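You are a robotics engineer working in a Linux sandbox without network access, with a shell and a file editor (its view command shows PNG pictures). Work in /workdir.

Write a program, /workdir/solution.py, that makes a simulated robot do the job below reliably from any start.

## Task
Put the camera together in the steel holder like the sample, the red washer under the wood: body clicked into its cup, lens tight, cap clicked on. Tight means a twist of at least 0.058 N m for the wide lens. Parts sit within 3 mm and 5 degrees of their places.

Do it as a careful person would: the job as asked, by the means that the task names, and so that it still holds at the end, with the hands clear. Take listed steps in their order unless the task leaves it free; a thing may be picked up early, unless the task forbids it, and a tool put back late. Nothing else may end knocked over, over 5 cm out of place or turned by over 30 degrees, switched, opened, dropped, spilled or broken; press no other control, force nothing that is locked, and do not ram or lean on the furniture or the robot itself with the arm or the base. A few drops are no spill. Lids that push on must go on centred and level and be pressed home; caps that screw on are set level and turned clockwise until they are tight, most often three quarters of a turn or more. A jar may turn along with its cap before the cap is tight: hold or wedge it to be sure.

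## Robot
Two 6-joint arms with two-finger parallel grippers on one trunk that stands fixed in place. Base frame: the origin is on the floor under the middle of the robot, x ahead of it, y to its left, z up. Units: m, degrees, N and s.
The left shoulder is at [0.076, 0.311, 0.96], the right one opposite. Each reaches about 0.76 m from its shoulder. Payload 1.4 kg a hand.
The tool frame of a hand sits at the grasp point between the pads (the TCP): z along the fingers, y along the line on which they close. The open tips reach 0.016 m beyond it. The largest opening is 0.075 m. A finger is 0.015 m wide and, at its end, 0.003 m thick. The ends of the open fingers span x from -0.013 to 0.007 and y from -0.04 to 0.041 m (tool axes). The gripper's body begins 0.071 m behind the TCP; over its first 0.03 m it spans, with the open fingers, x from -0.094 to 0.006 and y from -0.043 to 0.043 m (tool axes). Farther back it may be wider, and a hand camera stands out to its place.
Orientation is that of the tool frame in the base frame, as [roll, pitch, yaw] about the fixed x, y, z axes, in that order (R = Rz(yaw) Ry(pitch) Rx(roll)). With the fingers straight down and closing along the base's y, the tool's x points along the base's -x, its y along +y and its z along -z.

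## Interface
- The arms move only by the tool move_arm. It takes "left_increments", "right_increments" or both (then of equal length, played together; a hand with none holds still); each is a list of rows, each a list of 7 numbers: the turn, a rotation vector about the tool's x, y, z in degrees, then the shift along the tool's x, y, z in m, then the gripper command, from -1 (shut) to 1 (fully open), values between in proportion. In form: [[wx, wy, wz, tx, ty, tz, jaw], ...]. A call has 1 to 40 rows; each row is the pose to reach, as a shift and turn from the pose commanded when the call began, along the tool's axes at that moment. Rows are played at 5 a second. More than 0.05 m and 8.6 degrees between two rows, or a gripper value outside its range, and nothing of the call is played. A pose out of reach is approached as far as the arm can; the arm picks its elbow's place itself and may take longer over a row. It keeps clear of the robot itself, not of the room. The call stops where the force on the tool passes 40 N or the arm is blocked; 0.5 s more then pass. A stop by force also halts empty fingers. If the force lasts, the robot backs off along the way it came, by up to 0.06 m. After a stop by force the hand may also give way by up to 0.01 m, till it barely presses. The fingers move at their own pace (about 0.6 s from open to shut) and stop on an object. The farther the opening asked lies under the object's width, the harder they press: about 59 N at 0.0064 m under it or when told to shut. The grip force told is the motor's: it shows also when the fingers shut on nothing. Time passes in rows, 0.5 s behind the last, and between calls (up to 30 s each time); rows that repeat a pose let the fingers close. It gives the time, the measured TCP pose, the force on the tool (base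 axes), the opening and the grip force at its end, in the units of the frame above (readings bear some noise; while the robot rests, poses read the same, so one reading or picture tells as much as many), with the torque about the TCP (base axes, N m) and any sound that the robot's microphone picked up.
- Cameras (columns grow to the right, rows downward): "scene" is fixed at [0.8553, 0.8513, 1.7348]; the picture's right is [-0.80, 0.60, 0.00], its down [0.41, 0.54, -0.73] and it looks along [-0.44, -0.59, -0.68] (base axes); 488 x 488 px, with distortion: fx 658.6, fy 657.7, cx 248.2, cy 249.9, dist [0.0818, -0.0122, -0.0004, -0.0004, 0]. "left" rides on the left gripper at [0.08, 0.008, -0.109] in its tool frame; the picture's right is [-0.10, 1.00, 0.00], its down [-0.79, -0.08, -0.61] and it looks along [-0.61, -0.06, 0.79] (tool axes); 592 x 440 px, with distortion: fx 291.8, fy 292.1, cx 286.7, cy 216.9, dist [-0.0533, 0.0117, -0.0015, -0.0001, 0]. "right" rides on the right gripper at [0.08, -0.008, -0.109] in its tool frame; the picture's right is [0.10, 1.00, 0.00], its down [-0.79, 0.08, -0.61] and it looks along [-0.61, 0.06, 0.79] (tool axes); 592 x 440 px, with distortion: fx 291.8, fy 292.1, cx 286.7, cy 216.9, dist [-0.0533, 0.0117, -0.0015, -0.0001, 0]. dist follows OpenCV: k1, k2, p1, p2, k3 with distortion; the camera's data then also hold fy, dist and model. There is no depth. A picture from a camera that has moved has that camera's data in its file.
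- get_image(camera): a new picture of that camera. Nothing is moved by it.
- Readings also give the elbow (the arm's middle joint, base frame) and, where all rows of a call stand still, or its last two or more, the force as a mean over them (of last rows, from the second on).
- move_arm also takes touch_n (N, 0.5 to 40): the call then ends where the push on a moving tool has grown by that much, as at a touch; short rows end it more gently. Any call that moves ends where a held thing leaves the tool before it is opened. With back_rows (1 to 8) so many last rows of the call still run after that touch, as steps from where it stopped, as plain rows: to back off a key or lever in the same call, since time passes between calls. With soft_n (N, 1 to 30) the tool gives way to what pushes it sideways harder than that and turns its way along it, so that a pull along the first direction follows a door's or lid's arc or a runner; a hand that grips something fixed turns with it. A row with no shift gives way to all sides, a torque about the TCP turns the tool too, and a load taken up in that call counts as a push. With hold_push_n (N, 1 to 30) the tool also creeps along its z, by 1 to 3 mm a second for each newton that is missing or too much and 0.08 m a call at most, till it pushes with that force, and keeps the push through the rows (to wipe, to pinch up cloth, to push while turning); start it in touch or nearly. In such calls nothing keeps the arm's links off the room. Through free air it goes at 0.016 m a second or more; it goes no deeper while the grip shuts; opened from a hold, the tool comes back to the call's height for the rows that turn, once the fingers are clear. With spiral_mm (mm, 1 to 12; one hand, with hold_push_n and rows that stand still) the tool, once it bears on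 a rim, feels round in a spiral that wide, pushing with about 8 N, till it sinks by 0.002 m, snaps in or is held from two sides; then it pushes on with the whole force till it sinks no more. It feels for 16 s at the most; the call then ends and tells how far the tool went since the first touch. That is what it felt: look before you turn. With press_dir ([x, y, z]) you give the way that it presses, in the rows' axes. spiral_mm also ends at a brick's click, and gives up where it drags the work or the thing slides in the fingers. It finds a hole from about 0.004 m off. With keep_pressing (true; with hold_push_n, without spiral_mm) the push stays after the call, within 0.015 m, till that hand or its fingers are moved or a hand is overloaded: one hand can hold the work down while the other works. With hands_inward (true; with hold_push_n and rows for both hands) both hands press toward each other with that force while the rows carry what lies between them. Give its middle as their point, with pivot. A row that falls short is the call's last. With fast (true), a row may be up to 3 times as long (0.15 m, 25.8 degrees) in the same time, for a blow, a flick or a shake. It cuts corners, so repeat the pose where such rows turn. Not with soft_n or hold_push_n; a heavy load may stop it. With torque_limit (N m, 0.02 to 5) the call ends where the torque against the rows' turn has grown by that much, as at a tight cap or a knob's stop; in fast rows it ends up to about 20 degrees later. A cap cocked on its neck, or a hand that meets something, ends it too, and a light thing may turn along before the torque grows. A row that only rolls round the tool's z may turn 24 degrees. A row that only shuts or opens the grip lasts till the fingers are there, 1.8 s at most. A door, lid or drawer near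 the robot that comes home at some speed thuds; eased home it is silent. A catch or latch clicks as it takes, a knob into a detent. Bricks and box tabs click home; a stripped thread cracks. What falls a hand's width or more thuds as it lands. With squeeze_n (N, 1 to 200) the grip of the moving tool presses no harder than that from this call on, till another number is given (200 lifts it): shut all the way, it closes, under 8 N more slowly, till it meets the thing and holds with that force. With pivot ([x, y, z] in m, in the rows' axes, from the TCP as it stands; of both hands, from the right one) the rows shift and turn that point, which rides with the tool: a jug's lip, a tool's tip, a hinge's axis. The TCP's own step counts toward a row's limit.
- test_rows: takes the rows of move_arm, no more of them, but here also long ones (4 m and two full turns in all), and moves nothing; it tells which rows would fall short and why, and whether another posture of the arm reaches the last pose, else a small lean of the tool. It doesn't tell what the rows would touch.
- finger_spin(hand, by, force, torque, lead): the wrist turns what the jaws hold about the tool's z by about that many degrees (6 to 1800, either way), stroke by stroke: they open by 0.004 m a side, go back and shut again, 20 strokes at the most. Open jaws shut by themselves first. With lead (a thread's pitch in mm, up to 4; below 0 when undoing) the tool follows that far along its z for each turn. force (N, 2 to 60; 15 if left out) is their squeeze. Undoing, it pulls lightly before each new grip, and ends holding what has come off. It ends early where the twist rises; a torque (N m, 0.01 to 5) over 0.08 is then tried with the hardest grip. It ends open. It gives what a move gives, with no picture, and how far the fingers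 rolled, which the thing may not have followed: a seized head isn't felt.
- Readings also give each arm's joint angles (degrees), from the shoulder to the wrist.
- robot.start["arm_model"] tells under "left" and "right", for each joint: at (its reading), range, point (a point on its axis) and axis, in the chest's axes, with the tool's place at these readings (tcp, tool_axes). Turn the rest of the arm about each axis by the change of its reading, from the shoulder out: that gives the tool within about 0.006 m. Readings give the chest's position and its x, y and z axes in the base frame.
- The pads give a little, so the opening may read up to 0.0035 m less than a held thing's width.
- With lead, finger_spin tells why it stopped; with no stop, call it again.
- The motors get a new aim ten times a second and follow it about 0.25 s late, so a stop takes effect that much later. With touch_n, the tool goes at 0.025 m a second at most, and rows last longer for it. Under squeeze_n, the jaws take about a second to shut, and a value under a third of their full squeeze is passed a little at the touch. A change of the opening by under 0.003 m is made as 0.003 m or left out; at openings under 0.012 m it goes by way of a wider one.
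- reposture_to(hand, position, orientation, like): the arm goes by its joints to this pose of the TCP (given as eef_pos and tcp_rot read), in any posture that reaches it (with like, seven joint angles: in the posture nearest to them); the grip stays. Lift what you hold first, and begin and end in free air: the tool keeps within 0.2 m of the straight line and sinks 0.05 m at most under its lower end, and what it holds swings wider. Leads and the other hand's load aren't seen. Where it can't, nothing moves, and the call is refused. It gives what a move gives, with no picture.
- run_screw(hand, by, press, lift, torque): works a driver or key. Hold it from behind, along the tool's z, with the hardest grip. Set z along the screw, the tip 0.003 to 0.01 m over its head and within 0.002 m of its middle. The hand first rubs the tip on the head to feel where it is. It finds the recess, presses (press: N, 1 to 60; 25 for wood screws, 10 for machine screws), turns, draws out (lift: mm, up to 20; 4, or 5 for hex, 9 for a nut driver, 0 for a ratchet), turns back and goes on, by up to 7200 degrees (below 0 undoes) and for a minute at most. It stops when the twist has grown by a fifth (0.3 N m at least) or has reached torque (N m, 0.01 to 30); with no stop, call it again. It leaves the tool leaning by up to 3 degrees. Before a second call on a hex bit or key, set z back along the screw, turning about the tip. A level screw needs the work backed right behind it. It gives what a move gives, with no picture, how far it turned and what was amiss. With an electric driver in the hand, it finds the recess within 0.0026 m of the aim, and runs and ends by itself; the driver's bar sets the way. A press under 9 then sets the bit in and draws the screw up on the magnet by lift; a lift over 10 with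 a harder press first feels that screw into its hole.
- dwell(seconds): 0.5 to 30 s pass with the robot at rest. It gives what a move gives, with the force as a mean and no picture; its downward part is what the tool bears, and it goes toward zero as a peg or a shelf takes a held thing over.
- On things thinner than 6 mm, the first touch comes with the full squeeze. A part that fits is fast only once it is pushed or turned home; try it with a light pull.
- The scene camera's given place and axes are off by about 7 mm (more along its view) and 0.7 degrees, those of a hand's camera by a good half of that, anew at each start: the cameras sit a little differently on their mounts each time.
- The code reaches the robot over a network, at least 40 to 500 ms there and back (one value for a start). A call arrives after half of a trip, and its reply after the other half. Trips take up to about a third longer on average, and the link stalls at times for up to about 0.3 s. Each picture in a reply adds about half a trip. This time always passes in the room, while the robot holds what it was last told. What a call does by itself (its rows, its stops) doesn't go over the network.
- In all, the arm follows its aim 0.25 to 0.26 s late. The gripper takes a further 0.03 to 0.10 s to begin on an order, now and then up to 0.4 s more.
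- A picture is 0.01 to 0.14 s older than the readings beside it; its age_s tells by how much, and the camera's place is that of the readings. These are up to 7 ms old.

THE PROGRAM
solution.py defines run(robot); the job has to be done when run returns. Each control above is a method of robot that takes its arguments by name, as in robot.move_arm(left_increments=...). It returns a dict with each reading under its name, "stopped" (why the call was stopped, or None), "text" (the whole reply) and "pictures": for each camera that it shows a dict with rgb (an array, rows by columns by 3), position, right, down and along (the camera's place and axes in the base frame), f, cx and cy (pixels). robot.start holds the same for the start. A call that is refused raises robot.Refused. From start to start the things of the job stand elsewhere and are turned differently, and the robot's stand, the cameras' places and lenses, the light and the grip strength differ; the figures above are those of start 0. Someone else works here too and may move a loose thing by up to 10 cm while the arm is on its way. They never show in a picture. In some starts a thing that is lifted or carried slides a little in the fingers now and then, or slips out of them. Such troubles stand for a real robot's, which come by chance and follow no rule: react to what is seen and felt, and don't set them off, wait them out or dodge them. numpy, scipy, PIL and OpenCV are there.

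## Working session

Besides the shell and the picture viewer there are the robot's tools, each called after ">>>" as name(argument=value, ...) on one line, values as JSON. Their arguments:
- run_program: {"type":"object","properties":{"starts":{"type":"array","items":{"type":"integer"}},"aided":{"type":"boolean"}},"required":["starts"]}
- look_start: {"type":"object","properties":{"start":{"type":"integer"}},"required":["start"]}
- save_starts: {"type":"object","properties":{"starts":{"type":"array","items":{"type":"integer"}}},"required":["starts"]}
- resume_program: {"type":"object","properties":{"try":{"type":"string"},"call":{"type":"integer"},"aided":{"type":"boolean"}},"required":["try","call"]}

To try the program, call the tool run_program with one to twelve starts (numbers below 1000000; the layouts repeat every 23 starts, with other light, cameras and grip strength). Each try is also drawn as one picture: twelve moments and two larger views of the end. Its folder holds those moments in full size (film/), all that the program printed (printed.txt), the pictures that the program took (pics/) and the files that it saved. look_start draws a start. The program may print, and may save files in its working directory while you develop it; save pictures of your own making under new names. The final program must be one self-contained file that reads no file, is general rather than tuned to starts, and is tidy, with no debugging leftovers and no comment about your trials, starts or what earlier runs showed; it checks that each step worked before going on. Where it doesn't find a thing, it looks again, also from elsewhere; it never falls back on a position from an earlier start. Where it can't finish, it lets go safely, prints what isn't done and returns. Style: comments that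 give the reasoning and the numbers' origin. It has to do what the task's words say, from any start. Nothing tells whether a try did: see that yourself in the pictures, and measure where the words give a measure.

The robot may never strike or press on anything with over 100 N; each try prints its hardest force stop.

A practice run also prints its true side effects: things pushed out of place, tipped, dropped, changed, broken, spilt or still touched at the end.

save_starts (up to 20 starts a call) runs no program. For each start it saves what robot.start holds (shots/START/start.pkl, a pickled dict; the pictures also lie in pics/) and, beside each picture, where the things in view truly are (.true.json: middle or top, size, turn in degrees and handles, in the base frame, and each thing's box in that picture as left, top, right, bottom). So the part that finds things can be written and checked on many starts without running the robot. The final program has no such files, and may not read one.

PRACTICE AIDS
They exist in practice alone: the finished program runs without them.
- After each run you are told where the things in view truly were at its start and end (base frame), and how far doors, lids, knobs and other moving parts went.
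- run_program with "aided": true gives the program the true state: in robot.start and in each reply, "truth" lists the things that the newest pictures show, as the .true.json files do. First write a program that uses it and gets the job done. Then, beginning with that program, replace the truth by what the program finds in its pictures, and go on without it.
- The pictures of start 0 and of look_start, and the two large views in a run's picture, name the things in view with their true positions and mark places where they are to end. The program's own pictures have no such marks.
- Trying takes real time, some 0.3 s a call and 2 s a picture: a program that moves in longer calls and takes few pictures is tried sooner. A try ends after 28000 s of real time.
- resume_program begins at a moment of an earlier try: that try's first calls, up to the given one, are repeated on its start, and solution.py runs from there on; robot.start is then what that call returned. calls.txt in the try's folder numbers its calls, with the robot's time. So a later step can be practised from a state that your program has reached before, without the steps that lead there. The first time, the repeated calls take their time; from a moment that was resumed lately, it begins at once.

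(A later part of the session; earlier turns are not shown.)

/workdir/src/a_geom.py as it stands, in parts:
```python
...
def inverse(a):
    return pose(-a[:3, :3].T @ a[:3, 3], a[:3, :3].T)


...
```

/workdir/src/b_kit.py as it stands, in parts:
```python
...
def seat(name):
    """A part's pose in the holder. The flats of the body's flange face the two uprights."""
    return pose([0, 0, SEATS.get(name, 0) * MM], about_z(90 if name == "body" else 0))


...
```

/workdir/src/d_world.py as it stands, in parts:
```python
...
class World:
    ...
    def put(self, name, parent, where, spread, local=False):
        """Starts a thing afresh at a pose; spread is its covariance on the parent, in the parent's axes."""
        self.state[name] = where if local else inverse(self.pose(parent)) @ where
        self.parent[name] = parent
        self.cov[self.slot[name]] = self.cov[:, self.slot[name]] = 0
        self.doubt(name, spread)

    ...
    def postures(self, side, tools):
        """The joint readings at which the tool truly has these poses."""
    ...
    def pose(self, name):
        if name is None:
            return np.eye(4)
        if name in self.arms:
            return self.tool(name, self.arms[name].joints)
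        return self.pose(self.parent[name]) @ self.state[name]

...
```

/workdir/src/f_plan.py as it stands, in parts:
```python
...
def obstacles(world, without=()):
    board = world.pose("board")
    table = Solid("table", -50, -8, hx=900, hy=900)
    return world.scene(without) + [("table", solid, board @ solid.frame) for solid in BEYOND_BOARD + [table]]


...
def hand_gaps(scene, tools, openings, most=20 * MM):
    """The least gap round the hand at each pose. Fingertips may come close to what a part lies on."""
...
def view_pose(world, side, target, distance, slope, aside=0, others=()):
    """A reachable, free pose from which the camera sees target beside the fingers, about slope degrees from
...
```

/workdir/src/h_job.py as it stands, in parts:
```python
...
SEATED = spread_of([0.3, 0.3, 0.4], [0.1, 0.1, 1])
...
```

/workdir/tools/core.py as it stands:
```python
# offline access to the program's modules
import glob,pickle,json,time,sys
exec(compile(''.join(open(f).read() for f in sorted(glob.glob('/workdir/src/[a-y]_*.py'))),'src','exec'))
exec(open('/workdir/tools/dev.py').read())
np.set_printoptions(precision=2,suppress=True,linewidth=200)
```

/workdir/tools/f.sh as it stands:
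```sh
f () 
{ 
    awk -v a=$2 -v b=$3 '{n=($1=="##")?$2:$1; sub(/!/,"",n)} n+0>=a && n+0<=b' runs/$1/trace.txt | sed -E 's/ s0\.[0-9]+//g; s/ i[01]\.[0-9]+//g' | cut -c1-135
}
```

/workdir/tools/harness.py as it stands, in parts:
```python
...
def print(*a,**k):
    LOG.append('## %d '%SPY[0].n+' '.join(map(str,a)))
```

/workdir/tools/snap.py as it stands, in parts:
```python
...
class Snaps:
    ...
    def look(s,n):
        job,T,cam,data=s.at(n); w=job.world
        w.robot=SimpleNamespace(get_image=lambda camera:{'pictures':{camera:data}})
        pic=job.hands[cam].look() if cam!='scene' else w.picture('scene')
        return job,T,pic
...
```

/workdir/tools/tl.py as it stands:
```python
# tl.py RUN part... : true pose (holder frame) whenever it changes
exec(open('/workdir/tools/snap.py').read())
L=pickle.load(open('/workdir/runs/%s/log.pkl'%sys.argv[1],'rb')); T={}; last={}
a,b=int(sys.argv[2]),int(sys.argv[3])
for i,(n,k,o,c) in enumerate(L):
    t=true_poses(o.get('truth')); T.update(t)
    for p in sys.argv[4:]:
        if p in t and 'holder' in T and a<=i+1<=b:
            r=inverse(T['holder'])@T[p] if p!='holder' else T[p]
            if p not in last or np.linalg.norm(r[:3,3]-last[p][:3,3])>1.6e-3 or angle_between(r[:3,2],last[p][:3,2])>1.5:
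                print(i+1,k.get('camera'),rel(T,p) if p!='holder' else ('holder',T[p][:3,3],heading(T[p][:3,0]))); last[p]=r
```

```bash
cd /workdir; export OMP_NUM_THREADS=1; . tools/f.sh; f 038_start78 225 335 | cut -c1-120; python3 tools/tl.py 038_start78 225 560 wood holder
```

```text
226 held wood [w2.81] [w2.62] [w2.61] T: -0.4 -1.0 68.5 t2 y-0 E: -0.9 -1.1 68.4 t2 y-1
226 gate wood 74 68.4 T: -0.4 -1.0 68.5 t2 y-0 E: -0.9 -1.1 68.4 t2 y-1
232 inspect wood [w1.37] [ 0.2 -0.  -0.3  0.   0.   0.4] T: -1.0 0.0 57.5 t0 y0 E: -0.3 -0.1 57.0 t0 y1
239 plan plate left final c2.6 w46 take(h30 l50) put(h-15 l50)
241 take plate 1.58 T: -20.0 210.0 7.0 t0 y-90 E: -19.0 210.4 7.3 t1 y-0
243 take plate 1.52 T: -20.0 210.0 7.0 t0 y-90 E: -19.3 210.6 7.1 t0 y-0
245 take plate 1.18 T: -20.0 210.0 7.0 t0 y-90 E: -18.6 210.5 7.0 t0 y-0
249 held plate [w1.19] [w1.19] T: -23.0 210.0 27.0 t1 y-90 E: -18.2 213.2 26.7 t1 y30
250 watch -17.3 64.6
254 held plate [w2.29] [w2.09] [w2.11] T: 0.0 -1.0 111.0 t1 y-135 E: -0.7 -1.0 112.0 t1 y-14
258 held plate [w2.12] [w1.89] [w1.98] T: 1.0 -0.0 107.0 t1 y-134 E: 0.1 0.0 107.4 t1 y-12
261 held plate [w2.21] [w2.00] [w1.99] T: 1.0 -1.0 107.0 t0 y-134 E: 0.4 -0.7 107.6 t0 y-12
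264 held plate [w2.13] [w1.96] [w1.99] T: 2.0 -1.0 107.0 t0 y-134 E: 1.7 -1.2 107.3 t0 y-12
264 gate plate 104 107.3 T: 2.0 -1.0 107.0 t0 y-134 E: 1.7 -1.2 107.3 t0 y-12
268 held plate [w2.26] [w2.08] [w2.03] T: 7.1 2.9 106.0 t3 y-133 E: 5.5 2.7 107.1 t2 y-11
268 gate plate 104 107.1 T: 7.1 2.9 106.0 t3 y-133 E: 5.5 2.7 107.1 t2 y-11
271 held plate [w2.27] [w2.08] [w2.11] T: 7.1 2.9 106.0 t3 y-133 E: 5.5 2.5 108.0 t3 y-11
276 held plate [w2.24] [w2.06] [w2.05] T: 3.0 -2.0 107.0 t0 y-133 E: 1.5 -1.3 107.9 t0 y-11
279 held plate [w2.26] [w2.07] [w2.07] T: 2.0 -1.0 107.0 t0 y-133 E: 1.3 -0.6 107.5 t0 y-12
282 held plate [w2.22] [w2.06] [w2.03] T: 2.0 -1.0 107.0 t0 y-133 E: 1.1 -0.3 107.9 t1 y-12
285 held plate [w2.21] [w2.02] [w2.09] T: 3.0 -1.0 107.0 t0 y-133 E: 2.0 -0.7 107.2 t0 y-12
285 gate plate 104 107.2 T: 3.0 -1.0 107.0 t0 y-133 E: 2.0 -0.7 107.2 t0 y-12
289 held plate [w2.44] [w2.01] [w2.35] T: 8.0 1.0 107.0 t1 y-133 E: 6.6 1.9 106.6 t3 y-12
## 289 plate: the plate has slid in the fingers
293 plan plate left final c2.7 w45 take(h-13 l54) put(h-39 l58)
294 watch -41.0 44.5
298 held plate [w2.25] [w2.07] [w2.28] T: 1.0 -0.1 111.0 t2 y-159 E: -0.1 1.3 111.0 t1 y-37
302 held plate [w2.70] [w2.52] [w2.43] T: 0.0 -2.1 107.0 t2 y-160 E: -0.3 -0.7 107.6 t1 y-38
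305 held plate [w2.66] [w2.42] [w2.53] T: 1.0 -2.1 108.0 t2 y-160 E: 0.9 -0.9 108.6 t0 y-39
310 held plate [w2.73] [w2.42] [w2.55] T: 1.0 -1.1 107.0 t2 y-160 E: 0.5 -0.2 107.5 t1 y-39
313 held plate [w2.74] [w2.51] [w2.57] T: 2.0 -1.1 107.0 t2 y-160 E: 1.3 -0.7 107.3 t1 y-39
313 gate plate 104 107.3 T: 2.0 -1.1 107.0 t2 y-160 E: 1.3 -0.7 107.3 t1 y-39
317 held plate [w2.19] [w2.08] [w2.16] T: 6.0 -2.1 106.0 t3 y-161 E: 5.3 -0.4 106.4 t3 y-39
317 gate plate 104 106.4 T: 6.0 -2.1 106.0 t3 y-161 E: 5.3 -0.4 106.4 t3 y-39
320 held plate [w1.60] [w2.13] [w2.23] T: 6.0 -1.1 106.0 t3 y-161 E: 5.1 0.0 105.8 t5 y-39
326 held plate [w2.36] [w2.24] [w2.21] T: 2.0 -1.1 109.0 t2 y-160 E: 1.2 -0.1 108.6 t2 y-38
## 326 plate: the plate has slid in the fingers
330 plan plate left final c3.4 w45 take(h-39 l63) put(h-62 l64)
331 watch -64.2 24.5
335 held plate [w2.64] [w2.30] [w2.31] T: -0.0 -0.0 111.0 t1 y178 E: -0.7 -1.5 112.1 t3 y-59
225 right wood -0.4 -1.0 68.5 t2.0 y-0
225 right ('holder', array([0.66, 0.11, 0.76]), np.float64(0.0))
229 None wood 0.3 0.0 57.5 t1.0 y-0
233 None wood 5.2 12.6 60.0 t14.0 y8
266 None wood 2.9 11.6 59.9 t13.0 y9
315 None wood 3.3 12.6 58.8 t11.0 y11
361 None wood 2.9 10.8 58.8 t10.0 y15
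368 None wood 1.6 9.8 58.7 t9.0 y17
402 None wood 3.6 9.8 58.7 t9.0 y18
403 None wood 1.6 9.8 58.7 t9.0 y18
463 right wood 2.0 8.8 58.6 t7.0 y23
```

```bash
cd /workdir; cat src/f_plan.py
```

```text
# ---------------------------------------------------------------- where the hand can be

def hand_balls():
    """The hand as balls in tool axes (mm): x, y, z, radius, and the share of the opening by which y grows."""
    balls = []
    for z, thickness, far in [(15.3, 3, -4.5), (10, 3.3, -10), (2.5, 5, -16.5), (-8, 7, -25), (-19, 10, -35),
                              (-30, 14.5, -45), (-42, 19.5, -59), (-53, 26, -78), (-61, 26, -95)]:
        for x in np.linspace(5.8, far, int((6 - far) / 14) + 2):
            balls += [(x, side * y, z, 0, side / 2) for side in (-1, 1) for y in (0, thickness)]
    fingers = len(balls)
    # The gripper's body with its corners, its motor, the wrist, and the camera on its stalk.
    balls += [(x, y, -86, 16, 0) for x in (-79, -56, -33, -10) for y in (-30, -10, 10, 30)]
    balls += [(x, y, -71, 0, 0) for x in (-94, 6) for y in (-45, -15, 15, 45)]
    balls += [(-44, 0, -125, 32, 0), (-44, 0, -166, 42, 0), (20, 0, -127, 12, 0), (50, 0, -118, 12, 0)]
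    balls += [(80, y, -109, 20.5, 0) for y in (-8, 8)]
    balls = np.array(balls, float)
    return balls[:, :3] * MM, balls[:, 3] * MM, balls[:, 4], fingers


HAND_POINTS, HAND_RADII, HAND_SPREAD, FINGER_BALLS = hand_balls()
# Desk things that I don't model stand beyond the board's far edge and ends: the hand keeps 45 mm over the table there.
BEYOND_BOARD = [Solid("table", -8, 37, hx=150, hy=600, at=(290, 0)), Solid("table", -8, 80, hx=100, hy=600, at=(350, 0)),
                Solid("table", -8, 37, hx=300, hy=100, at=(150, 490)), Solid("table", -8, 37, hx=300, hy=100, at=(150, -490))]


def hand_points(tools, openings):
    local = HAND_POINTS + np.multiply.outer(np.broadcast_to(openings, len(tools)), np.outer(HAND_SPREAD, [0, 1, 0]))
    return local @ tools[:, :3, :3].transpose(0, 2, 1) + tools[:, None, :3, 3]


def gaps(scene, points, radii, most=20 * MM):
    """Gap from each ball (points[pose, ball]) to the nearest solid, up to most."""
    flat, radii = points.reshape(-1, 3), np.broadcast_to(radii, points.shape[:2]).ravel()
    out = np.full(len(flat), most)
    for _, solid, frame in scene:
        corners = carry(frame, solid.corners)
        near = np.flatnonzero(flat[:, 2] - radii < corners[:, 2].max() + most)
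        reach = (radii[near] + most)[:, None]
        near = near[((flat[near] > corners.min(0) - reach) & (flat[near] < corners.max(0) + reach)).all(1)]
        out[near] = np.minimum(out[near], solid.distance(carry(inverse(frame), flat[near])) - radii[near])
    return out.reshape(points.shape[:2])


def obstacles(world, without=()):
    board = world.pose("board")
    table = Solid("table", -50, -8, hx=900, hy=900)
    return world.scene(without) + [("table", solid, board @ solid.frame) for solid in BEYOND_BOARD + [table]]


def arm_boxes(world, side):
    """Rough boxes round a hand with its wrist, its camera and its forearm, for the other hand to keep clear of."""
    boxes = [Solid("dark", -230, 16, hx=52, hy=60, at=(-44, 0)), Solid("dark", -135, -85, hx=50, hy=28, at=(50, 0))]
    arm = world.arms[side]
    forearm = pose(chain(arm.base, arm.joints)[1][2], about_z(arm.joints[0]) @ about_y(arm.joints[1:3].sum()))
    return ([(side, solid, world.pose(side) @ solid.frame) for solid in boxes]
            + [(side, Solid("dark", -40, 285, hx=65, hy=40), forearm @ pose([-FOREARM[2] / 2, 0, 0]))])


def hand_gaps(scene, tools, openings, most=20 * MM):
    """The least gap round the hand at each pose. Fingertips may come close to what a part lies on."""
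    points = hand_points(tools, openings)
    floor = [entry for entry in scene if entry[1].paint in ("white", "table")]
    bonus = np.where(np.arange(len(HAND_RADII)) < FINGER_BALLS, 5 * MM, 0)
    return np.minimum(gaps([entry for entry in scene if entry[1].paint not in ("white", "table")], points, HAND_RADII, most),
                      gaps(floor, points, HAND_RADII - bonus, most)).min(1)


def way_back(tools):
    """The direction in which open fingers leave a part: up and a little back, within the pads' planes."""
    closing = tools[..., :3, 1]
    return unit(UP - closing * closing[..., 2:] - 0.4 * tools[..., :3, 2])


# ---------------------------------------------------------------- grips
# The middle of the pad's end (tool axes). Whatever the lean, the finger's lowest corner is about 7 mm under it.
PAD_END = np.array([0.5, 0, 10]) * MM
PAD_MIDDLE = np.array([-2, 0, 7]) * MM
ROUND = pose(np.zeros(3), spins(2, np.arange(0, 360, 7.5)))
HALF_TURN = pose(np.zeros(3), spins(2, [0, 180]))
SYMMETRY = {name: HALF_TURN if name in ("body", "wood") else ROUND for name in SEATS}


def list_grips(name):
    """The ways to hold a part: the tool's pose on it, the width between the pads and a cost for a poorer hold."""
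    grips = []

    def add(point, axes, width, cost, pad=PAD_END):
        grips.append((pose(np.array(point) * MM - axes @ pad, axes), width * MM, cost))

    if name == "body":
        # Round the barrel, or round the plug to get it away from a neighbour; the thread is too thin to hold it by.
        # Either way the pads keep 2.5 mm from the flange.
        pad = np.array([(x, 0, z) for z in range(-14, 17, 2) for x in np.linspace(7, z * 0.85 - 18.5, 16)]) * MM
        for height, width, cost in [(46, 22, 0), (54, 22, 0.1), (12, 19.8, 1), (8, 19.8, 1.3)]:
            for towards, lean in itertools.product(range(-180, 0, 10), [*range(55, 145, 5), *range(-140, -50, 10)]):
                points = (pad - PAD_MIDDLE + [0, width / 2 * MM, 0]) @ leaning(towards, lean).T + height * MM * UP
                if SHAPES[name][1].distance(points).min() > 2.5 * MM:
                    add((0, 0, height), leaning(towards, lean), width, cost, PAD_MIDDLE)
    elif name == "wood":
        # Across its width anywhere along it, or across its thickness well beside the hole.
        for angle in range(0, 360, 10):
            for along in (-40, -20, 0, 20, 40):
                add((0, along, 20), leaning(-90, angle), 50, (along / 50) ** 2, PAD_MIDDLE)
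            for along, flip in itertools.product((-38, 38), (-90, 90)):
                add((0, along, 17.5), spins(2, angle) @ spins(0, flip), 35, 0.5, PAD_MIDDLE)
    else:
        # Rings are best taken with the fingertips 3 mm past them, which a ring lying flat doesn't allow.
        heights = {"cup": [(27, 0), (32, 0.3), (12, 1.5)], "washer": [(4, 0), (7.3, 1)], "plate": [(4.5, 0), (7.3, 1)],
                   "lens": [(9, 0)], "cap": [(9, 0)]}[name]
        for (height, cost), lean in itertools.product(heights, range(-180, 180, 5) if name == "cup" else range(-30, 65, 5)):
            add((0, 0, height), leaning(0, lean), 2 * SHAPES[name][0].r / MM, cost)
    tools, widths, costs = map(np.array, zip(*grips))
    own = [(name, solid, solid.frame) for solid in SHAPES[name]]
    free = gaps(own, hand_points(tools, widths)[:, FINGER_BALLS:], HAND_RADII[FINGER_BALLS:]).min(1) > 12 * MM
    return SimpleNamespace(tools=tools[free], widths=widths[free], costs=costs[free])


GRIPS = {name: list_grips(name) for name in SEATS}
# How much wider than the part the fingers stand when they come and when they leave.
COMING, LEAVING = 14 * MM, 7 * MM
# The narrow places on a part's way down, as the height of its origin and the play it has there (mm): the uprights'
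# tops, the pocket's rim, the cup's mouth, the thread's end, the barrel's shoulder, the pins' tips, the lens's top.
GATES = {"cup": [(53, 0.85), (24.3, 0.6)], "body": [(53, 6), (47.5, 1), (29.7, 0.85)], "washer": [(104, 3.5), (87.5, 0.7)],
         "wood": [(104, 4), (87.5, 1.2), (74, 1.4)], "plate": [(104, 0.8)], "lens": [(104, 0.7)], "cap": [(113, 0.8)]}
TOPS = {name: gates[0][0] for name, gates in GATES.items()}
# How far above its seat a part is let go (mm). Fingers can't follow the plate down to the wood.
RELEASES = {"cup": 5, "body": 0, "washer": 9, "wood": 1, "plate": 6, "lens": 3, "cap": 4}


def some(grips, chosen):
    return SimpleNamespace(tools=grips.tools[chosen], widths=grips.widths[chosen], costs=grips.costs[chosen])


def grip_costs(world, side, name, where, grips, rise, spare, scene=None):
    """For some grips, the cost of having the hand on a part that lies at where, with the tool's pose for each.
    The arm must also reach the pose raised by rise and the pose drawn back. Without a scene only reach counts."""
    tools = where @ SYMMETRY[name][:, None] @ grips.tools
    widths = np.broadcast_to(grips.widths, tools.shape[:2])
    # The fingers point no higher than level, the hand is over the table top, and the camera is ahead of
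    # the robot's own bench, which ends at x = 0.17.
    lowest = (tools[..., 2, :3] @ HAND_POINTS[FINGER_BALLS:].T - HAND_RADII[FINGER_BALLS:]).min(-1) + tools[..., 2, 3]
    fine = (tools[..., 2, 2] < 0.15) & (lowest > TABLE_HEIGHT) & (tools[..., 0, :3] @ HAND_POINTS[-1] + tools[..., 0, 3] > 0.22)
    back = way_back(tools)
    room = leeway(world.postures(side, np.stack([shifted(tools[fine], by) for by in (0, 0.04 * back[fine], rise * UP)]))).min(0)
    cost = np.full(fine.shape, np.inf)
    cost[fine] = np.where(room > 2, (8 / np.maximum(room, 2)) ** 2, np.inf)
    fine = np.isfinite(cost)
    if scene is not None and fine.any():
        tried = [(tools[fine], widths[fine])] + [(shifted(tools[fine], far * back[fine]), widths[fine] + spare)
                                                 for far in (0, 0.012, 0.025, 0.04)]
        gap = np.min([hand_gaps(scene, *each) for each in tried], 0)
        cost[fine] += np.where(gap > 1 * MM, (4 * MM / np.maximum(gap, 1 * MM)) ** 2, np.inf)
        # The camera should have the part in view as the hand comes in.
        eyes = (tools[fine] @ world.state[side + " camera"])[:, :3, 3] + 0.015 * back[fine]
        cost[fine] += 3 * (gaps(scene, np.linspace(eyes, tools[fine][:, :3, 3], 11, axis=1)[:, 1:8], 0).min(1) < 0)
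    # What has gone wrong from one direction is tried from another, at least 20 degrees away.
    cost += 2 * np.any([(np.linalg.norm(tools[..., :3, 3] - mishap[:3, 3], axis=-1) < 0.07)
                        & ((tools[..., :3, :3] * mishap[:3, :3]).sum((-1, -2)) > 1 + 2 * np.cos(20 * DEG))
                        for mishap in world.mishaps], axis=0)
    best, columns = cost.argmin(0), np.arange(len(grips.widths))
    return cost[best, columns], tools[best, columns]


def free_places(world, name, scene):
    """Poses on the board where a part could be put down, at least 15 mm from all else and from the board's edge."""
    board, hull = world.pose("board"), HULLS[name]
    rests = resting_poses(name)
    spots = [(x, y, 0) for x in np.arange(-0.09, 0.1, 0.03) for y in np.arange(-0.26, 0.27, 0.04)]
    places = np.array([shifted(where, spot) for where, _ in rests for spot in spots])
    costs = np.repeat([cost for _, cost in rests], len(spots))
    points = hull @ places[:, :3, :3].transpose(0, 2, 1) + places[:, None, :3, 3]
    others = [entry for entry in scene if entry[1].paint not in ("white", "table")]
    gap = gaps(others, carry(board, points), 0, 40 * MM).min(1)
    free = (np.abs(points[..., :2]) < [0.115, 0.29]).all((1, 2)) & (gap > 15 * MM)
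    return board @ places[free], costs[free] + (15 * MM / gap[free]) ** 2


def plan_move(world, name, held_by=None, width=0, reluctance=0):
    """How to take a part, unless a hand holds it already, and where to bring it: into the holder if one grip
    serves at both ends, else to a place on the board from where a second grip, of either hand, does.
    reluctance is added to the cost of going straight to the holder. None if there is no way."""
    scene, here = obstacles(world, [name]), world.pose(name)
    goal = shifted(world.pose("holder") @ seat(name), RELEASES[name] * MM * UP)
    rise = (TOPS[name] + 8 - SEATS[name] - RELEASES[name]) * MM
    if held_by:
        grips = SimpleNamespace(tools=inverse(world.state[name])[None], widths=np.array([width]), costs=np.zeros(1))
        takes = {held_by: (np.zeros(1), world.pose(held_by)[None])}
    else:
        grips = GRIPS[name]
        takes = {side: grip_costs(world, side, name, here, grips, 0.025, COMING, scene) for side in SIDES}

    def move(side, chosen, costs, tools, final):
        costs = costs + takes[side][0][chosen] + grips.costs[chosen]
        k = chosen[costs.argmin()]
        return SimpleNamespace(cost=costs.min(), side=side, grip=grips.tools[k], width=grips.widths[k], final=final,
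                               take=takes[side][1][k], put=tools[costs.argmin()])

    def fitting(side, among):
        # Reach and room count double in the holder, where the fine work is done. The straighter the elbow,
        # the more the hand's height scatters: by 1 mm at 60 degrees of bend, by 2 to 3 mm at 35.
        costs, tools = grip_costs(world, side, name, goal, among, rise, LEAVING, scene)
        return 2 * costs + (35 / (world.postures(side, tools)[:, 2] - STRAIGHT_ELBOW + 3)) ** 2, tools

    def cheapest(costs):
        return np.argsort(costs)[:min(40, np.isfinite(costs).sum())]

    best = min((move(side, np.arange(len(grips.costs)), *fitting(side, grips), True) for side in takes), key=lambda m: m.cost)
    best.cost += reluctance
    # Putting down and taking up again is a risk of its own.
    detour = 15 if held_by else 6
    if best.cost < detour + 2.5:
        return best
    first, second = {side: cheapest(takes[side][0] + grips.costs) for side in takes}, {}
    for side in SIDES:
        costs = fitting(side, GRIPS[name])[0] + GRIPS[name].costs
        second[side] = some(GRIPS[name], cheapest(costs)), costs[cheapest(costs)]

    def by_way_of(place, cost, among):
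        onward = [(grip_costs(world, side, name, place, later, 0.025, COMING, among)[0] + costs).min()
                  for side, (later, costs) in second.items() if len(costs)]
        # A part in the hand has to be put down somewhere, even if no way on is known from there.
        cost += detour + min(onward + [100 if held_by else np.inf]) + 3 * np.linalg.norm(place[:2, 3] - here[:2, 3])
        moves = []
        for side, chosen in first.items():
            if len(chosen) and np.isfinite(cost):
                costs, tools = grip_costs(world, side, name, place, some(grips, chosen), 0.025, LEAVING, among)
                moves.append(move(side, chosen, cost + costs, tools, False))
        return min(moves, key=lambda m: m.cost, default=SimpleNamespace(cost=np.inf))

    places, costs = free_places(world, name, scene)
    bounds = np.array([by_way_of(place, cost, None).cost for place, cost in zip(places, costs)])
    for tried, i in enumerate(np.argsort(bounds)[:300]):
        if bounds[i] >= best.cost or (tried > 40 and not best.final):
            break
        best = min(best, by_way_of(places[i], costs[i], scene), key=lambda m: m.cost)
    return best if np.isfinite(best.cost) else None


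def view_pose(world, side, target, distance, slope, aside=0, others=()):
    """A reachable, free pose from which the camera sees target beside the fingers, about slope degrees from
    straight above and aside degrees round from the arm's own direction. None if there is none."""
    mount = world.state[side + " camera"]
    ray = mount[:3, :3] @ unit([0, -0.33, 1])
    towards, lean, stretch = (a.ravel() for a in np.meshgrid(np.arange(-70, 71, 10), np.arange(-10, 61, 5), [1, 1.15, 1.3, 1.5]))
    axes = leaning(heading(target - world.arms[side].base) + towards, lean)
    tools = pose(target - axes @ mount[:3, 3] - (axes @ ray) * (stretch * distance)[:, None], axes)
    room, gap = leeway(world.postures(side, tools)), hand_gaps(obstacles(world), tools, OPEN, 30 * MM)
    gap = np.minimum(gap, hand_gaps(others, tools, OPEN, 50 * MM) - 20 * MM)
    cost = (((lean + 19 - slope) / 15) ** 2 + ((towards - aside) / 25) ** 2 + 6 * (stretch - 1)
            + (8 / np.maximum(room, 1)) ** 2 + (15 * MM / np.maximum(gap, 1 * MM)) ** 2)
    cost[(room < 3) | (gap < 12 * MM) | ((tools @ mount)[:, 0, 3] < 0.2)] = np.inf
    return tools[cost.argmin()] if np.isfinite(cost.min()) else None


def plan_strokes(world, name):
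    """The holder is too far away for a hand to point straight down on it, so the lens is turned by swinging the
    leaning hand round it. Gives the side and the tool's poses in the holder for the widest clockwise swing."""
    holder, scene = world.pose("holder"), obstacles(world, [name, "lens", "plate"])
    best = SimpleNamespace(worth=-np.inf)
    for side, lean in itertools.product(SIDES, range(20, 75, 5)):
        axes = leaning(np.arange(120, -121, -5), lean)
        tools = pose(carry(seat("lens"), [0, 0, 9 * MM]) - axes @ PAD_END, axes)
        fine = leeway(world.postures(side, holder @ tools)) > 5
        if fine.any():
            fine[fine] = hand_gaps(scene, holder @ tools[fine], 0.04) > 4 * MM
            run = max(np.split(np.arange(len(fine)), np.flatnonzero(~fine)), key=len)[1:]
            # Beyond 90 degrees a wider swing only brings the wrist nearer to its limits.
            run = run[max(len(run) - 19, 0) // 2:][:19]
            worth = len(run) - 0.1 * lean
            if worth > best.worth:
                best = SimpleNamespace(worth=worth, side=side, tools=tools[run])
    return best
```

```bash
cd /workdir; export OMP_NUM_THREADS=1; cat src/c_arm.py; cat > /tmp/t.py <<'E'
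exec(open('/workdir/tools/snap.py').read())
for run,n in (('038_start83',276),('038_start78',232)):
    S=Snaps(run); job,T,pic=S.look(n); w=job.world; h=job.hand
    w.put('wood','body',inverse(seat('body'))@seat('wood'),SEATED,local=True)
    print(run,[k for k in w.state], job.last_seen)
    tool=view_pose(w,h.side,w.pose('board')[:3,3],0.26,30,0)
    start=h.arm.joints; goal=w.postures(h.side,tool); print(start,goal)
    share=np.linspace(0,1,50); scene=obstacles(w)
    for lift in (0, 2, 4, 6, 9, 12, 16, 21, 27):
        across = np.clip((share - 0.1) / 0.8, 0, 1) if lift else share
        way = start + np.outer(across, goal - start)
        way[:, 1] -= lift * np.sin(np.clip(np.minimum(share, 1 - share) / 0.25, 0, 1) * np.pi / 2)
        tools = np.array([w.tool(h.side, joints) for joints in way])
        for wd in (h.arm.width,0.075):
            gap = hand_gaps(scene, tools, wd)
            print(lift,wd,np.round(gap[:24]*1e3).astype(int))
E
python3 /tmp/t.py
```

```text
# ---------------------------------------------------------------- the arms
# Joints here are: base turn, shoulder, elbow, wrist pitch, wrist swing, roll (degrees). Link sizes and ranges
# are those of robot.start["arm_model"]. The elbow's lower limit is raised to where the arm is straight.

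SIDES = {"left": 1, "right": -1}
UPPER_ARM, FOREARM, WRIST_LINK = 0.264, np.array([0.245, 0, 0.06]), 0.074
TCP_FROM_WRIST = np.array([0.044, 0, 0.1663])
STRAIGHT_ELBOW = np.arctan2(FOREARM[2], FOREARM[0]) / DEG
JOINT_RANGE = np.array([(-110, 110), (-88, 118), (STRAIGHT_ELBOW, 175), (-88, 88), (-88, 88), (-118, 118)])
DOWN = np.diag([-1.0, 1, -1])
OPEN = 0.075


def spins(axis, degrees):
    """Rotation matrices about one coordinate axis, for any array of angles."""
    angle = np.asarray(degrees, float) * DEG
    out = np.zeros(angle.shape + (3, 3))
    i, j = (axis + 1) % 3, (axis + 2) % 3
    out[..., axis, axis] = 1
    out[..., i, i] = out[..., j, j] = np.cos(angle)
    out[..., j, i], out[..., i, j] = np.sin(angle), -np.sin(angle)
    return out


def leaning(towards, lean):
    """Tool axes with the fingers lifted by lean from straight down towards a heading, closing level."""
    return spins(2, towards) @ spins(1, -np.asarray(lean)) @ DOWN


def chain(base, joints):
    """The tool's pose, and a point and the direction of each joint's axis, for any array of postures."""
    q1, q2, q3, q4, q5, q6 = np.moveaxis(np.asarray(joints, float), -1, 0)
    plane = spins(2, q1)
    shoulder = base + 0.02 * plane[..., 0]
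    elbow = shoulder + UPPER_ARM * (plane @ spins(1, q2))[..., 2]
    wrist = elbow + plane @ spins(1, q2 + q3 - 90) @ FOREARM
    pitched = plane @ spins(1, q2 + q3 + q4 - 180)
    cross = wrist - WRIST_LINK * pitched[..., 2]
    axes = pitched @ spins(0, q5) @ spins(2, q6) @ DOWN
    points = np.stack([shoulder - 0.02 * plane[..., 0], shoulder, elbow, wrist, cross, cross], -2)
    lines = np.stack([plane[..., 2]] + 3 * [plane[..., 1]] + [pitched[..., 0], -axes[..., 2]], -2)
    return pose(cross + axes @ TCP_FROM_WRIST, axes), points, lines


def joint_rates(base, joints):
    """The tool's twist (6 rows) for one degree of each joint (6 columns)."""
    tool, points, lines = chain(base, joints)
    return np.vstack([np.cross(lines, tool[:3, 3] - points).T, lines.T]) * DEG


def solve_joints(base, tools):
    """The elbow-up posture for any array of tool poses; a pose out of reach gives a straight elbow."""
    cross = tools[..., :3, 3] - tools[..., :3, :3] @ TCP_FROM_WRIST - base
    q1 = np.arctan2(cross[..., 1], cross[..., 0]) / DEG
    wrist = spins(2, -q1) @ tools[..., :3, :3] @ DOWN
    pitch = np.arctan2(wrist[..., 0, 2], wrist[..., 2, 2])
    out = np.hypot(cross[..., 0], cross[..., 1]) - 0.02 + WRIST_LINK * np.sin(pitch)
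    up = cross[..., 2] + WRIST_LINK * np.cos(pitch)
    fore = np.linalg.norm(FOREARM)
    bend = np.arccos(np.clip((out ** 2 + up ** 2 - UPPER_ARM ** 2 - fore ** 2) / (2 * UPPER_ARM * fore), -1, 1))
    q2 = (np.arctan2(out, up) - np.arctan2(fore * np.sin(bend), UPPER_ARM + fore * np.cos(bend))) / DEG
    q3 = bend / DEG + STRAIGHT_ELBOW
    return np.stack([q1, q2, q3, pitch / DEG + 180 - q2 - q3, -np.arcsin(np.clip(wrist[..., 1, 2], -1, 1)) / DEG,
                     np.arctan2(wrist[..., 1, 0], wrist[..., 1, 1]) / DEG], -1)


def leeway(joints):
    """Degrees to the nearest joint limit. Near straight, the elbow's degrees buy little reach and count less."""
    room = np.minimum(joints - JOINT_RANGE[:, 0], JOINT_RANGE[:, 1] - joints)
    room[..., 2] = 0.7 * (room[..., 2] - 14)
    return room.min(-1)


def strides(tools):
    """Shift (m) and turn (degrees) from each pose of a row of poses to the next."""
    turns = Rotation.from_matrix(tools[1:, :3, :3] @ tools[:-1, :3, :3].transpose(0, 2, 1)).magnitude() / DEG
    return np.linalg.norm(np.diff(tools[:, :3, 3], axis=0), axis=1), turns


class Lost(Exception):
    """A step didn't work out; the hand has to get clear and begin it anew."""


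class Arm:
    """Drives one arm in joint space. Friction keeps each joint at rest within a band round its command, so the
    command leads by the band's edge in the direction of travel; the edges are learnt from every move."""

    # Command less reading (degrees) at which a joint just moves down (first row) or up (second row).
    BAND = np.array([(-0.3, -1.2, -0.5, -0.45, -0.37, -0.4), (0.3, 0.8, 0.42, 0.35, 0.37, 0.4)])
    # N m per degree, from pressing on the table: 80 N m/rad at the three large joints, 14 at the wrist.
    STIFFNESS = np.array([80, 80, 80, 14, 14, 14]) * DEG
    # The base joint's gear has this much play (degrees) to either side, which its reading doesn't show.
    PLAY = 0.165

    def __init__(self, robot, side):
        self.robot, self.side = robot, side
        self.base = np.array(robot.start["chest position"]) + [0.06, 0.3 * SIDES[side], 0]
        self.band, self.lag, self.joints = self.BAND.copy(), 0.0, None
        self.opening, self.load, self.sounds = OPEN, 0.0, ""
        self.take(robot.start)
        self.command, self.adrift = self.read, True

    def take(self, reply):
        side = self.side
        self.read = pose(reply[side + "_eef_pos"],
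                         Rotation.from_euler("xyz", reply[side + "_tcp_rot"], degrees=True).as_matrix())
        # Angles are rounded to 0.1 degree and the TCP to 0.1 mm; together they fix the joints to about 0.02 degree.
        turn_, shoulder, _, elbow, pitch, swing, roll = reply[side + "_joint angles"]
        rough = np.array([-SIDES[side] * turn_, shoulder, elbow, pitch, SIDES[side] * (swing - 90), SIDES[side] * roll])
        weights = np.r_[np.full(3, 0.7 / MM), np.full(3, 0.7 / DEG)]
        rates = weights[:, None] * joint_rates(self.base, rough)
        error = weights * twist_between(chain(self.base, rough)[0], self.read)
        before, self.joints = self.joints, rough + np.linalg.solve(rates.T @ rates + np.eye(6), rates.T @ error)
        if before is not None:
            self.lag = np.clip(self.lag + self.joints[0] - before[0], -self.PLAY, self.PLAY)
        self.width, self.squeeze = reply[side + "_width"], reply[side + "_gripper_force"]
        self.twist = reply[side + "_wrist_torque"][2]
        self.sounds += " ".join(line for line in reply["text"].split("\n") if line.startswith("heard"))

    def send(self, poses, **options):
        """One call through the commanded poses. Gives the reason if it was stopped or fell short."""
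        steps = inverse(self.command) @ poses
        jaw = np.full(len(steps), np.clip(2 * self.opening / OPEN - 1, -1, 1))
        rows = np.c_[turn_of(steps[:, :3, :3]) / DEG, steps[:, :3, 3], jaw].round(7)
        try:
            reply = self.robot.move_arm(**{self.side + "_increments": rows.tolist()}, **options)
        except self.robot.Refused as refusal:
            return f"refused: {refusal}"
        self.take(reply)
        stopped = reply["stopped"] or ("out of reach" if "out of reach" in reply["text"] else None)
        # After a stop the command is about the measured pose, but only a jump makes it exactly known again.
        self.command, self.adrift = (self.read, True) if stopped else (poses[-1], self.adrift)
        return stopped

    def play(self, postures, **options):
        """Where leads reverse, a step may be too long for one row (0.05 m, 8.6 degrees) and is divided."""
        postures = np.vstack([solve_joints(self.base, self.command), postures])
        shifts, turns = strides(chain(self.base, postures)[0])
        pieces = np.maximum(shifts / 0.047, turns / 8.2).astype(int) + 1
        rows = np.vstack([np.linspace(a, b, n + 1)[1:] for a, b, n in zip(postures, postures[1:], pieces)])
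        return self.send(chain(self.base, rows[:40])[0], **options) or (self.play(rows[40:], **options) if len(rows) > 40 else None)

    def jump(self, joints):
        """Goes to a posture by the robot's own means, which also fixes the command in absolute terms. Where
        the robot declines that, the command merely stays a little uncertain."""
        goal = chain(self.base, joints)[0]
        angles = Rotation.from_matrix(goal[:3, :3]).as_euler("xyz", degrees=True)
        try:
            reply = self.robot.reposture_to(hand=self.side, position=goal[:3, 3].tolist(), orientation=angles.tolist())
        except self.robot.Refused:
            return
        self.take(reply)
        self.command, self.adrift = (self.read, True) if reply["stopped"] else (goal, False)

    def follow(self, way, pace, **options):
        """Moves through a list of postures, easing in and out, at most pace m a row (1 degree counts as 5 mm)."""
        way = np.vstack([self.joints, way])
        shifts, turns = strides(chain(self.base, way)[0])
        run = np.r_[0, np.cumsum(np.maximum(shifts, 5 * MM * turns) + 1e-7)]
        # A cosine profile peaks at 1.57 times its mean. Of a call's 40 rows, 30 are left for the way itself.
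        count = int(np.ceil(1.57 * run[-1] / pace)) + 2
        marks = np.linspace(0, run[-1], count // 30 + 2)
        for start, end in zip(marks, marks[1:]):
            share = (1 - np.cos(np.linspace(0, np.pi, count // (len(marks) - 1) + 2)[1:])) / 2
            part = np.stack([np.interp(start + (end - start) * share, run, column) for column in way.T], 1)
            stopped = self.lead_through(part, **options)
            if stopped:
                return stopped
        return None

    def lead_through(self, way, **options):
        steps = np.diff(np.vstack([self.joints, way]), axis=0)
        moving = np.abs(steps).sum(0) > 0.04
        # The first row takes up the slack, so that all joints set off together. Idle joints rest mid-band,
        # and so do all once they have arrived: there they neither creep nor lean on anything.
        steps, way = steps[[0, *range(len(way)), -1, -1, -1]], np.vstack([self.joints, way, way[[-1, -1, -1]]])
        leads = np.where(moving, np.where(steps > 0, self.band[1], self.band[0]), self.band.mean(0))
        leads[-1] = self.band.mean(0)
        stopped = self.play(way + leads + self.bend(self.load * UP), **options)
        self.missed = moving, (steps[-1] > 0).astype(int), way[-1] - self.joints
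        return stopped

    def bend(self, force):
        """The lead at which the tool exerts a force (base axes)."""
        return joint_rates(self.base, self.joints)[:3].T @ force / DEG / self.STIFFNESS

    def press(self, force):
        """Presses straight down, briefly: the soft joints need a lead of 8 mm a newton, and a lead of over 0.1 m
        that lasts is taken for a blocked arm."""
        rest = self.joints + self.band.mean(0)
        return self.play([rest + self.bend(-share * force * UP) for share in np.array([1, 2, 3, 3, 2, 1, 0, 0]) / 3])

    def learn_band(self):
        """After a move through free air, what a joint has missed its goal by is partly chance and partly an
        error in the band's edge. A change of load shifts both edges alike, so the other edge follows a little.
        The elbow and the wrist's pitch scatter most, and so are slowest to be believed."""
        moving, upward, missed = self.missed
        for j in np.flatnonzero(moving):
            error = np.clip(missed[j], -0.4, 0.4) * (0.1 if j in (2, 3) else 0.25)
            self.band[upward[j], j] += error
            self.band[1 - upward[j], j] += error / 3
        self.band += 0.02 * (self.BAND - self.band)

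    def set_fingers(self, opening, **options):
        """Opens or shuts, and waits until the fingers are there or press on something."""
        self.opening = opening
        for _ in range(3):
            self.send(np.array([self.command] * 2), **options)
            if abs(self.width - opening) < 2 * MM or (self.squeeze > 2 and opening < self.width):
                break
038_start83 ['left', 'left camera', 'right', 'right camera', 'scene', 'board', 'holder', 'sample', 'cap', 'lens', 'cup', 'body', 'washer', 'wood'] [ 0.46 -0.21  0.81]
[-46.65  73.84  82.1  -66.63  58.71 -91.5 ] [-27.1   51.3   50.37  62.92   1.44  -1.16]
0 0.0425 [ 5  3  3  3  3  3  2  1  0 -1 -2 -2 -2 -2 -3 -2 -2 -3 -4 -2 -2 -3 -3 -4]
0 0.075 [ 2  3  5  7  8 10 11 12 14 14 14 13 13 12 12 11 12 12 11 10  9  8  8  8]
2 0.0425 [  5   4   3   3   2   1  -4 -11  -8  -6  -3  -2   0   1   2   3   3   3   3   3   1   0  -1  -3]
2 0.075 [ 2  4  7  9 10  8  6  4  3  1  1  2  3  5  6  7  7  8  8  7  7  6  5  3]
4 0.0425 [ 5  3  2  2  1 -1 -6 -8 -5 -3  0  1  3  4  5  6  6  6  6  5  4  3  2  1]
4 0.075 [ 2  7 10  5  0 -1 -6 -7 -4 -1  2  4  6  7  8  9 10 10 11 10  9  8  7  6]
6 0.0425 [ 5  3  1  0 -1 -2 -1  2  5 10 12 14 15 16 17 17 18 18 17 17 16 15 15 14]
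6 0.075 [ 2  9  5  0 -1 -2 -8 -4 -1  2  5  7  9 11 12 13 13 14 14 14 13 12 12 10]
9 0.0425 [ 5  2  0 -1  1 10 17 20 20 20 20 20 20 20 20 20 20 20 20 20 20 20 20 20]
9 0.075 [ 2  8  0 -2 -2 -4  1  8 15 20 20 20 20 20 20 20 20 20 20 20 20 20 20 20]
12 0.0425 [ 5  1 -1  2 15 20 20 20 20 20 20 20 20 20 20 20 20 20 20 20 20 20 20 20]
12 0.075 [ 2  5 -2 -2 -1 11 20 20 20 20 20 20 20 20 20 20 20 20 20 20 20 20 20 20]
16 0.0425 [ 5  1 -2 16 20 20 20 20 20 20 20 20 20 20 20 20 20 20 20 20 20 20 20 20]
16 0.075 [ 2  0 -2  0 16 20 20 20 20 20 20 20 20 20 20 20 20 20 20 20 20 20 20 20]
21 0.0425 [ 5  0 10 20 20 20 20 20 20 20 20 20 20 20 20 20 20 20 20 20 20 20 20 20]
21 0.075 [ 2 -1 -3 16 20 20 20 20 20 20 20 20 20 20 20 20 20 20 20 20 20 20 20 20]
27 0.0425 [ 5 -1 20 20 20 20 20 20 20 20 20 20 20 20 20 20 20 20 20 20 20 20 20 20]
27 0.075 [ 2 -2  7 20 20 20 20 20 20 20 20 20 20 20 20 20 20 20 20 20 20 20 20 20]
038_start78 ['left', 'left camera', 'right', 'right camera', 'scene', 'board', 'holder', 'sample', 'cap', 'lens', 'cup', 'body', 'washer', 'wood'] [0.55 0.   0.81]
[ 36.6   73.41  83.57 -65.81 -27.19 -92.01] [37.25 58.21 48.25 39.92 -1.   -1.14]
0 0.0425 [ 5  4  1 -1 -2 -3 -5 -6 -6 -7 -7 -7 -7 -7 -7 -6 -5 -4 -3 -2  0  2  4  6]
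0 0.075 [ 3  4  6  8  6  5  3  2  0 -2 -5 -5 -5 -7 -7 -7 -6 -5 -4 -2  0  1  4  5]
2 0.0425 [ 5  4  4  3  3  2  0 -2 -4 -6 -7 -7 -5 -5 -5 -5 -5 -5 -4 -3 -4 -3 -1  1]
2 0.075 [3 5 7 9 8 6 6 6 6 6 5 5 4 5 5 4 4 3 3 2 1 2 4 3]
4 0.0425 [  5   4   3   2   1   0  -3  -5  -7  -8  -8  -8  -9 -10 -11 -12 -12 -11 -10  -9  -8  -7  -5  -3]
4 0.075 [  3   7   8   2   0  -1  -3  -5  -7  -9 -10 -11 -12 -12 -12 -12 -11 -11 -10  -9  -8  -7  -5  -4]
6 0.0425 [ 5  3  2  0 -1  1  4  8 10 11 12 12 10  9  8  8  7  6  5  4  4  4  4  5]
6 0.075 [ 3 10  2  0 -1 -3 -6 -7 -5 -4 -3 -2 -3 -5 -6 -7 -7 -8 -8 -8 -7 -6 -4 -2]
9 0.0425 [ 5  2  0 -1 10 19 20 20 20 20 20 20 20 20 20 20 20 20 20 20 20 20 20 20]
9 0.075 [ 3  6  0 -2 -4  4 11 17 20 20 20 20 20 20 20 20 20 20 20 20 20 20 20 20]
12 0.0425 [ 5  2 -1 11 20 20 20 20 20 20 20 20 20 20 20 20 20 20 20 20 20 20 20 20]
12 0.075 [ 3  2 -2 -4  9 20 20 20 20 20 20 20 20 20 20 20 20 20 20 20 20 20 20 20]
16 0.0425 [ 5  1  6 20 20 20 20 20 20 20 20 20 20 20 20 20 20 20 20 20 20 20 20 20]
16 0.075 [ 3  0 -3 10 20 20 20 20 20 20 20 20 20 20 20 20 20 20 20 20 20 20 20 20]
21 0.0425 [ 5  0 19 20 20 20 20 20 20 20 20 20 20 20 20 20 20 20 20 20 20 20 20 20]
21 0.075 [ 3 -1  4 20 20 20 20 20 20 20 20 20 20 20 20 20 20 20 20 20 20 20 20 20]
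27 0.0425 [ 5 -1 20 20 20 20 20 20 20 20 20 20 20 20 20 20 20 20 20 20 20 20 20 20]
27 0.075 [ 3 -2 19 20 20 20 20 20 20 20 20 20 20 20 20 20 20 20 20 20 20 20 20 20]
```

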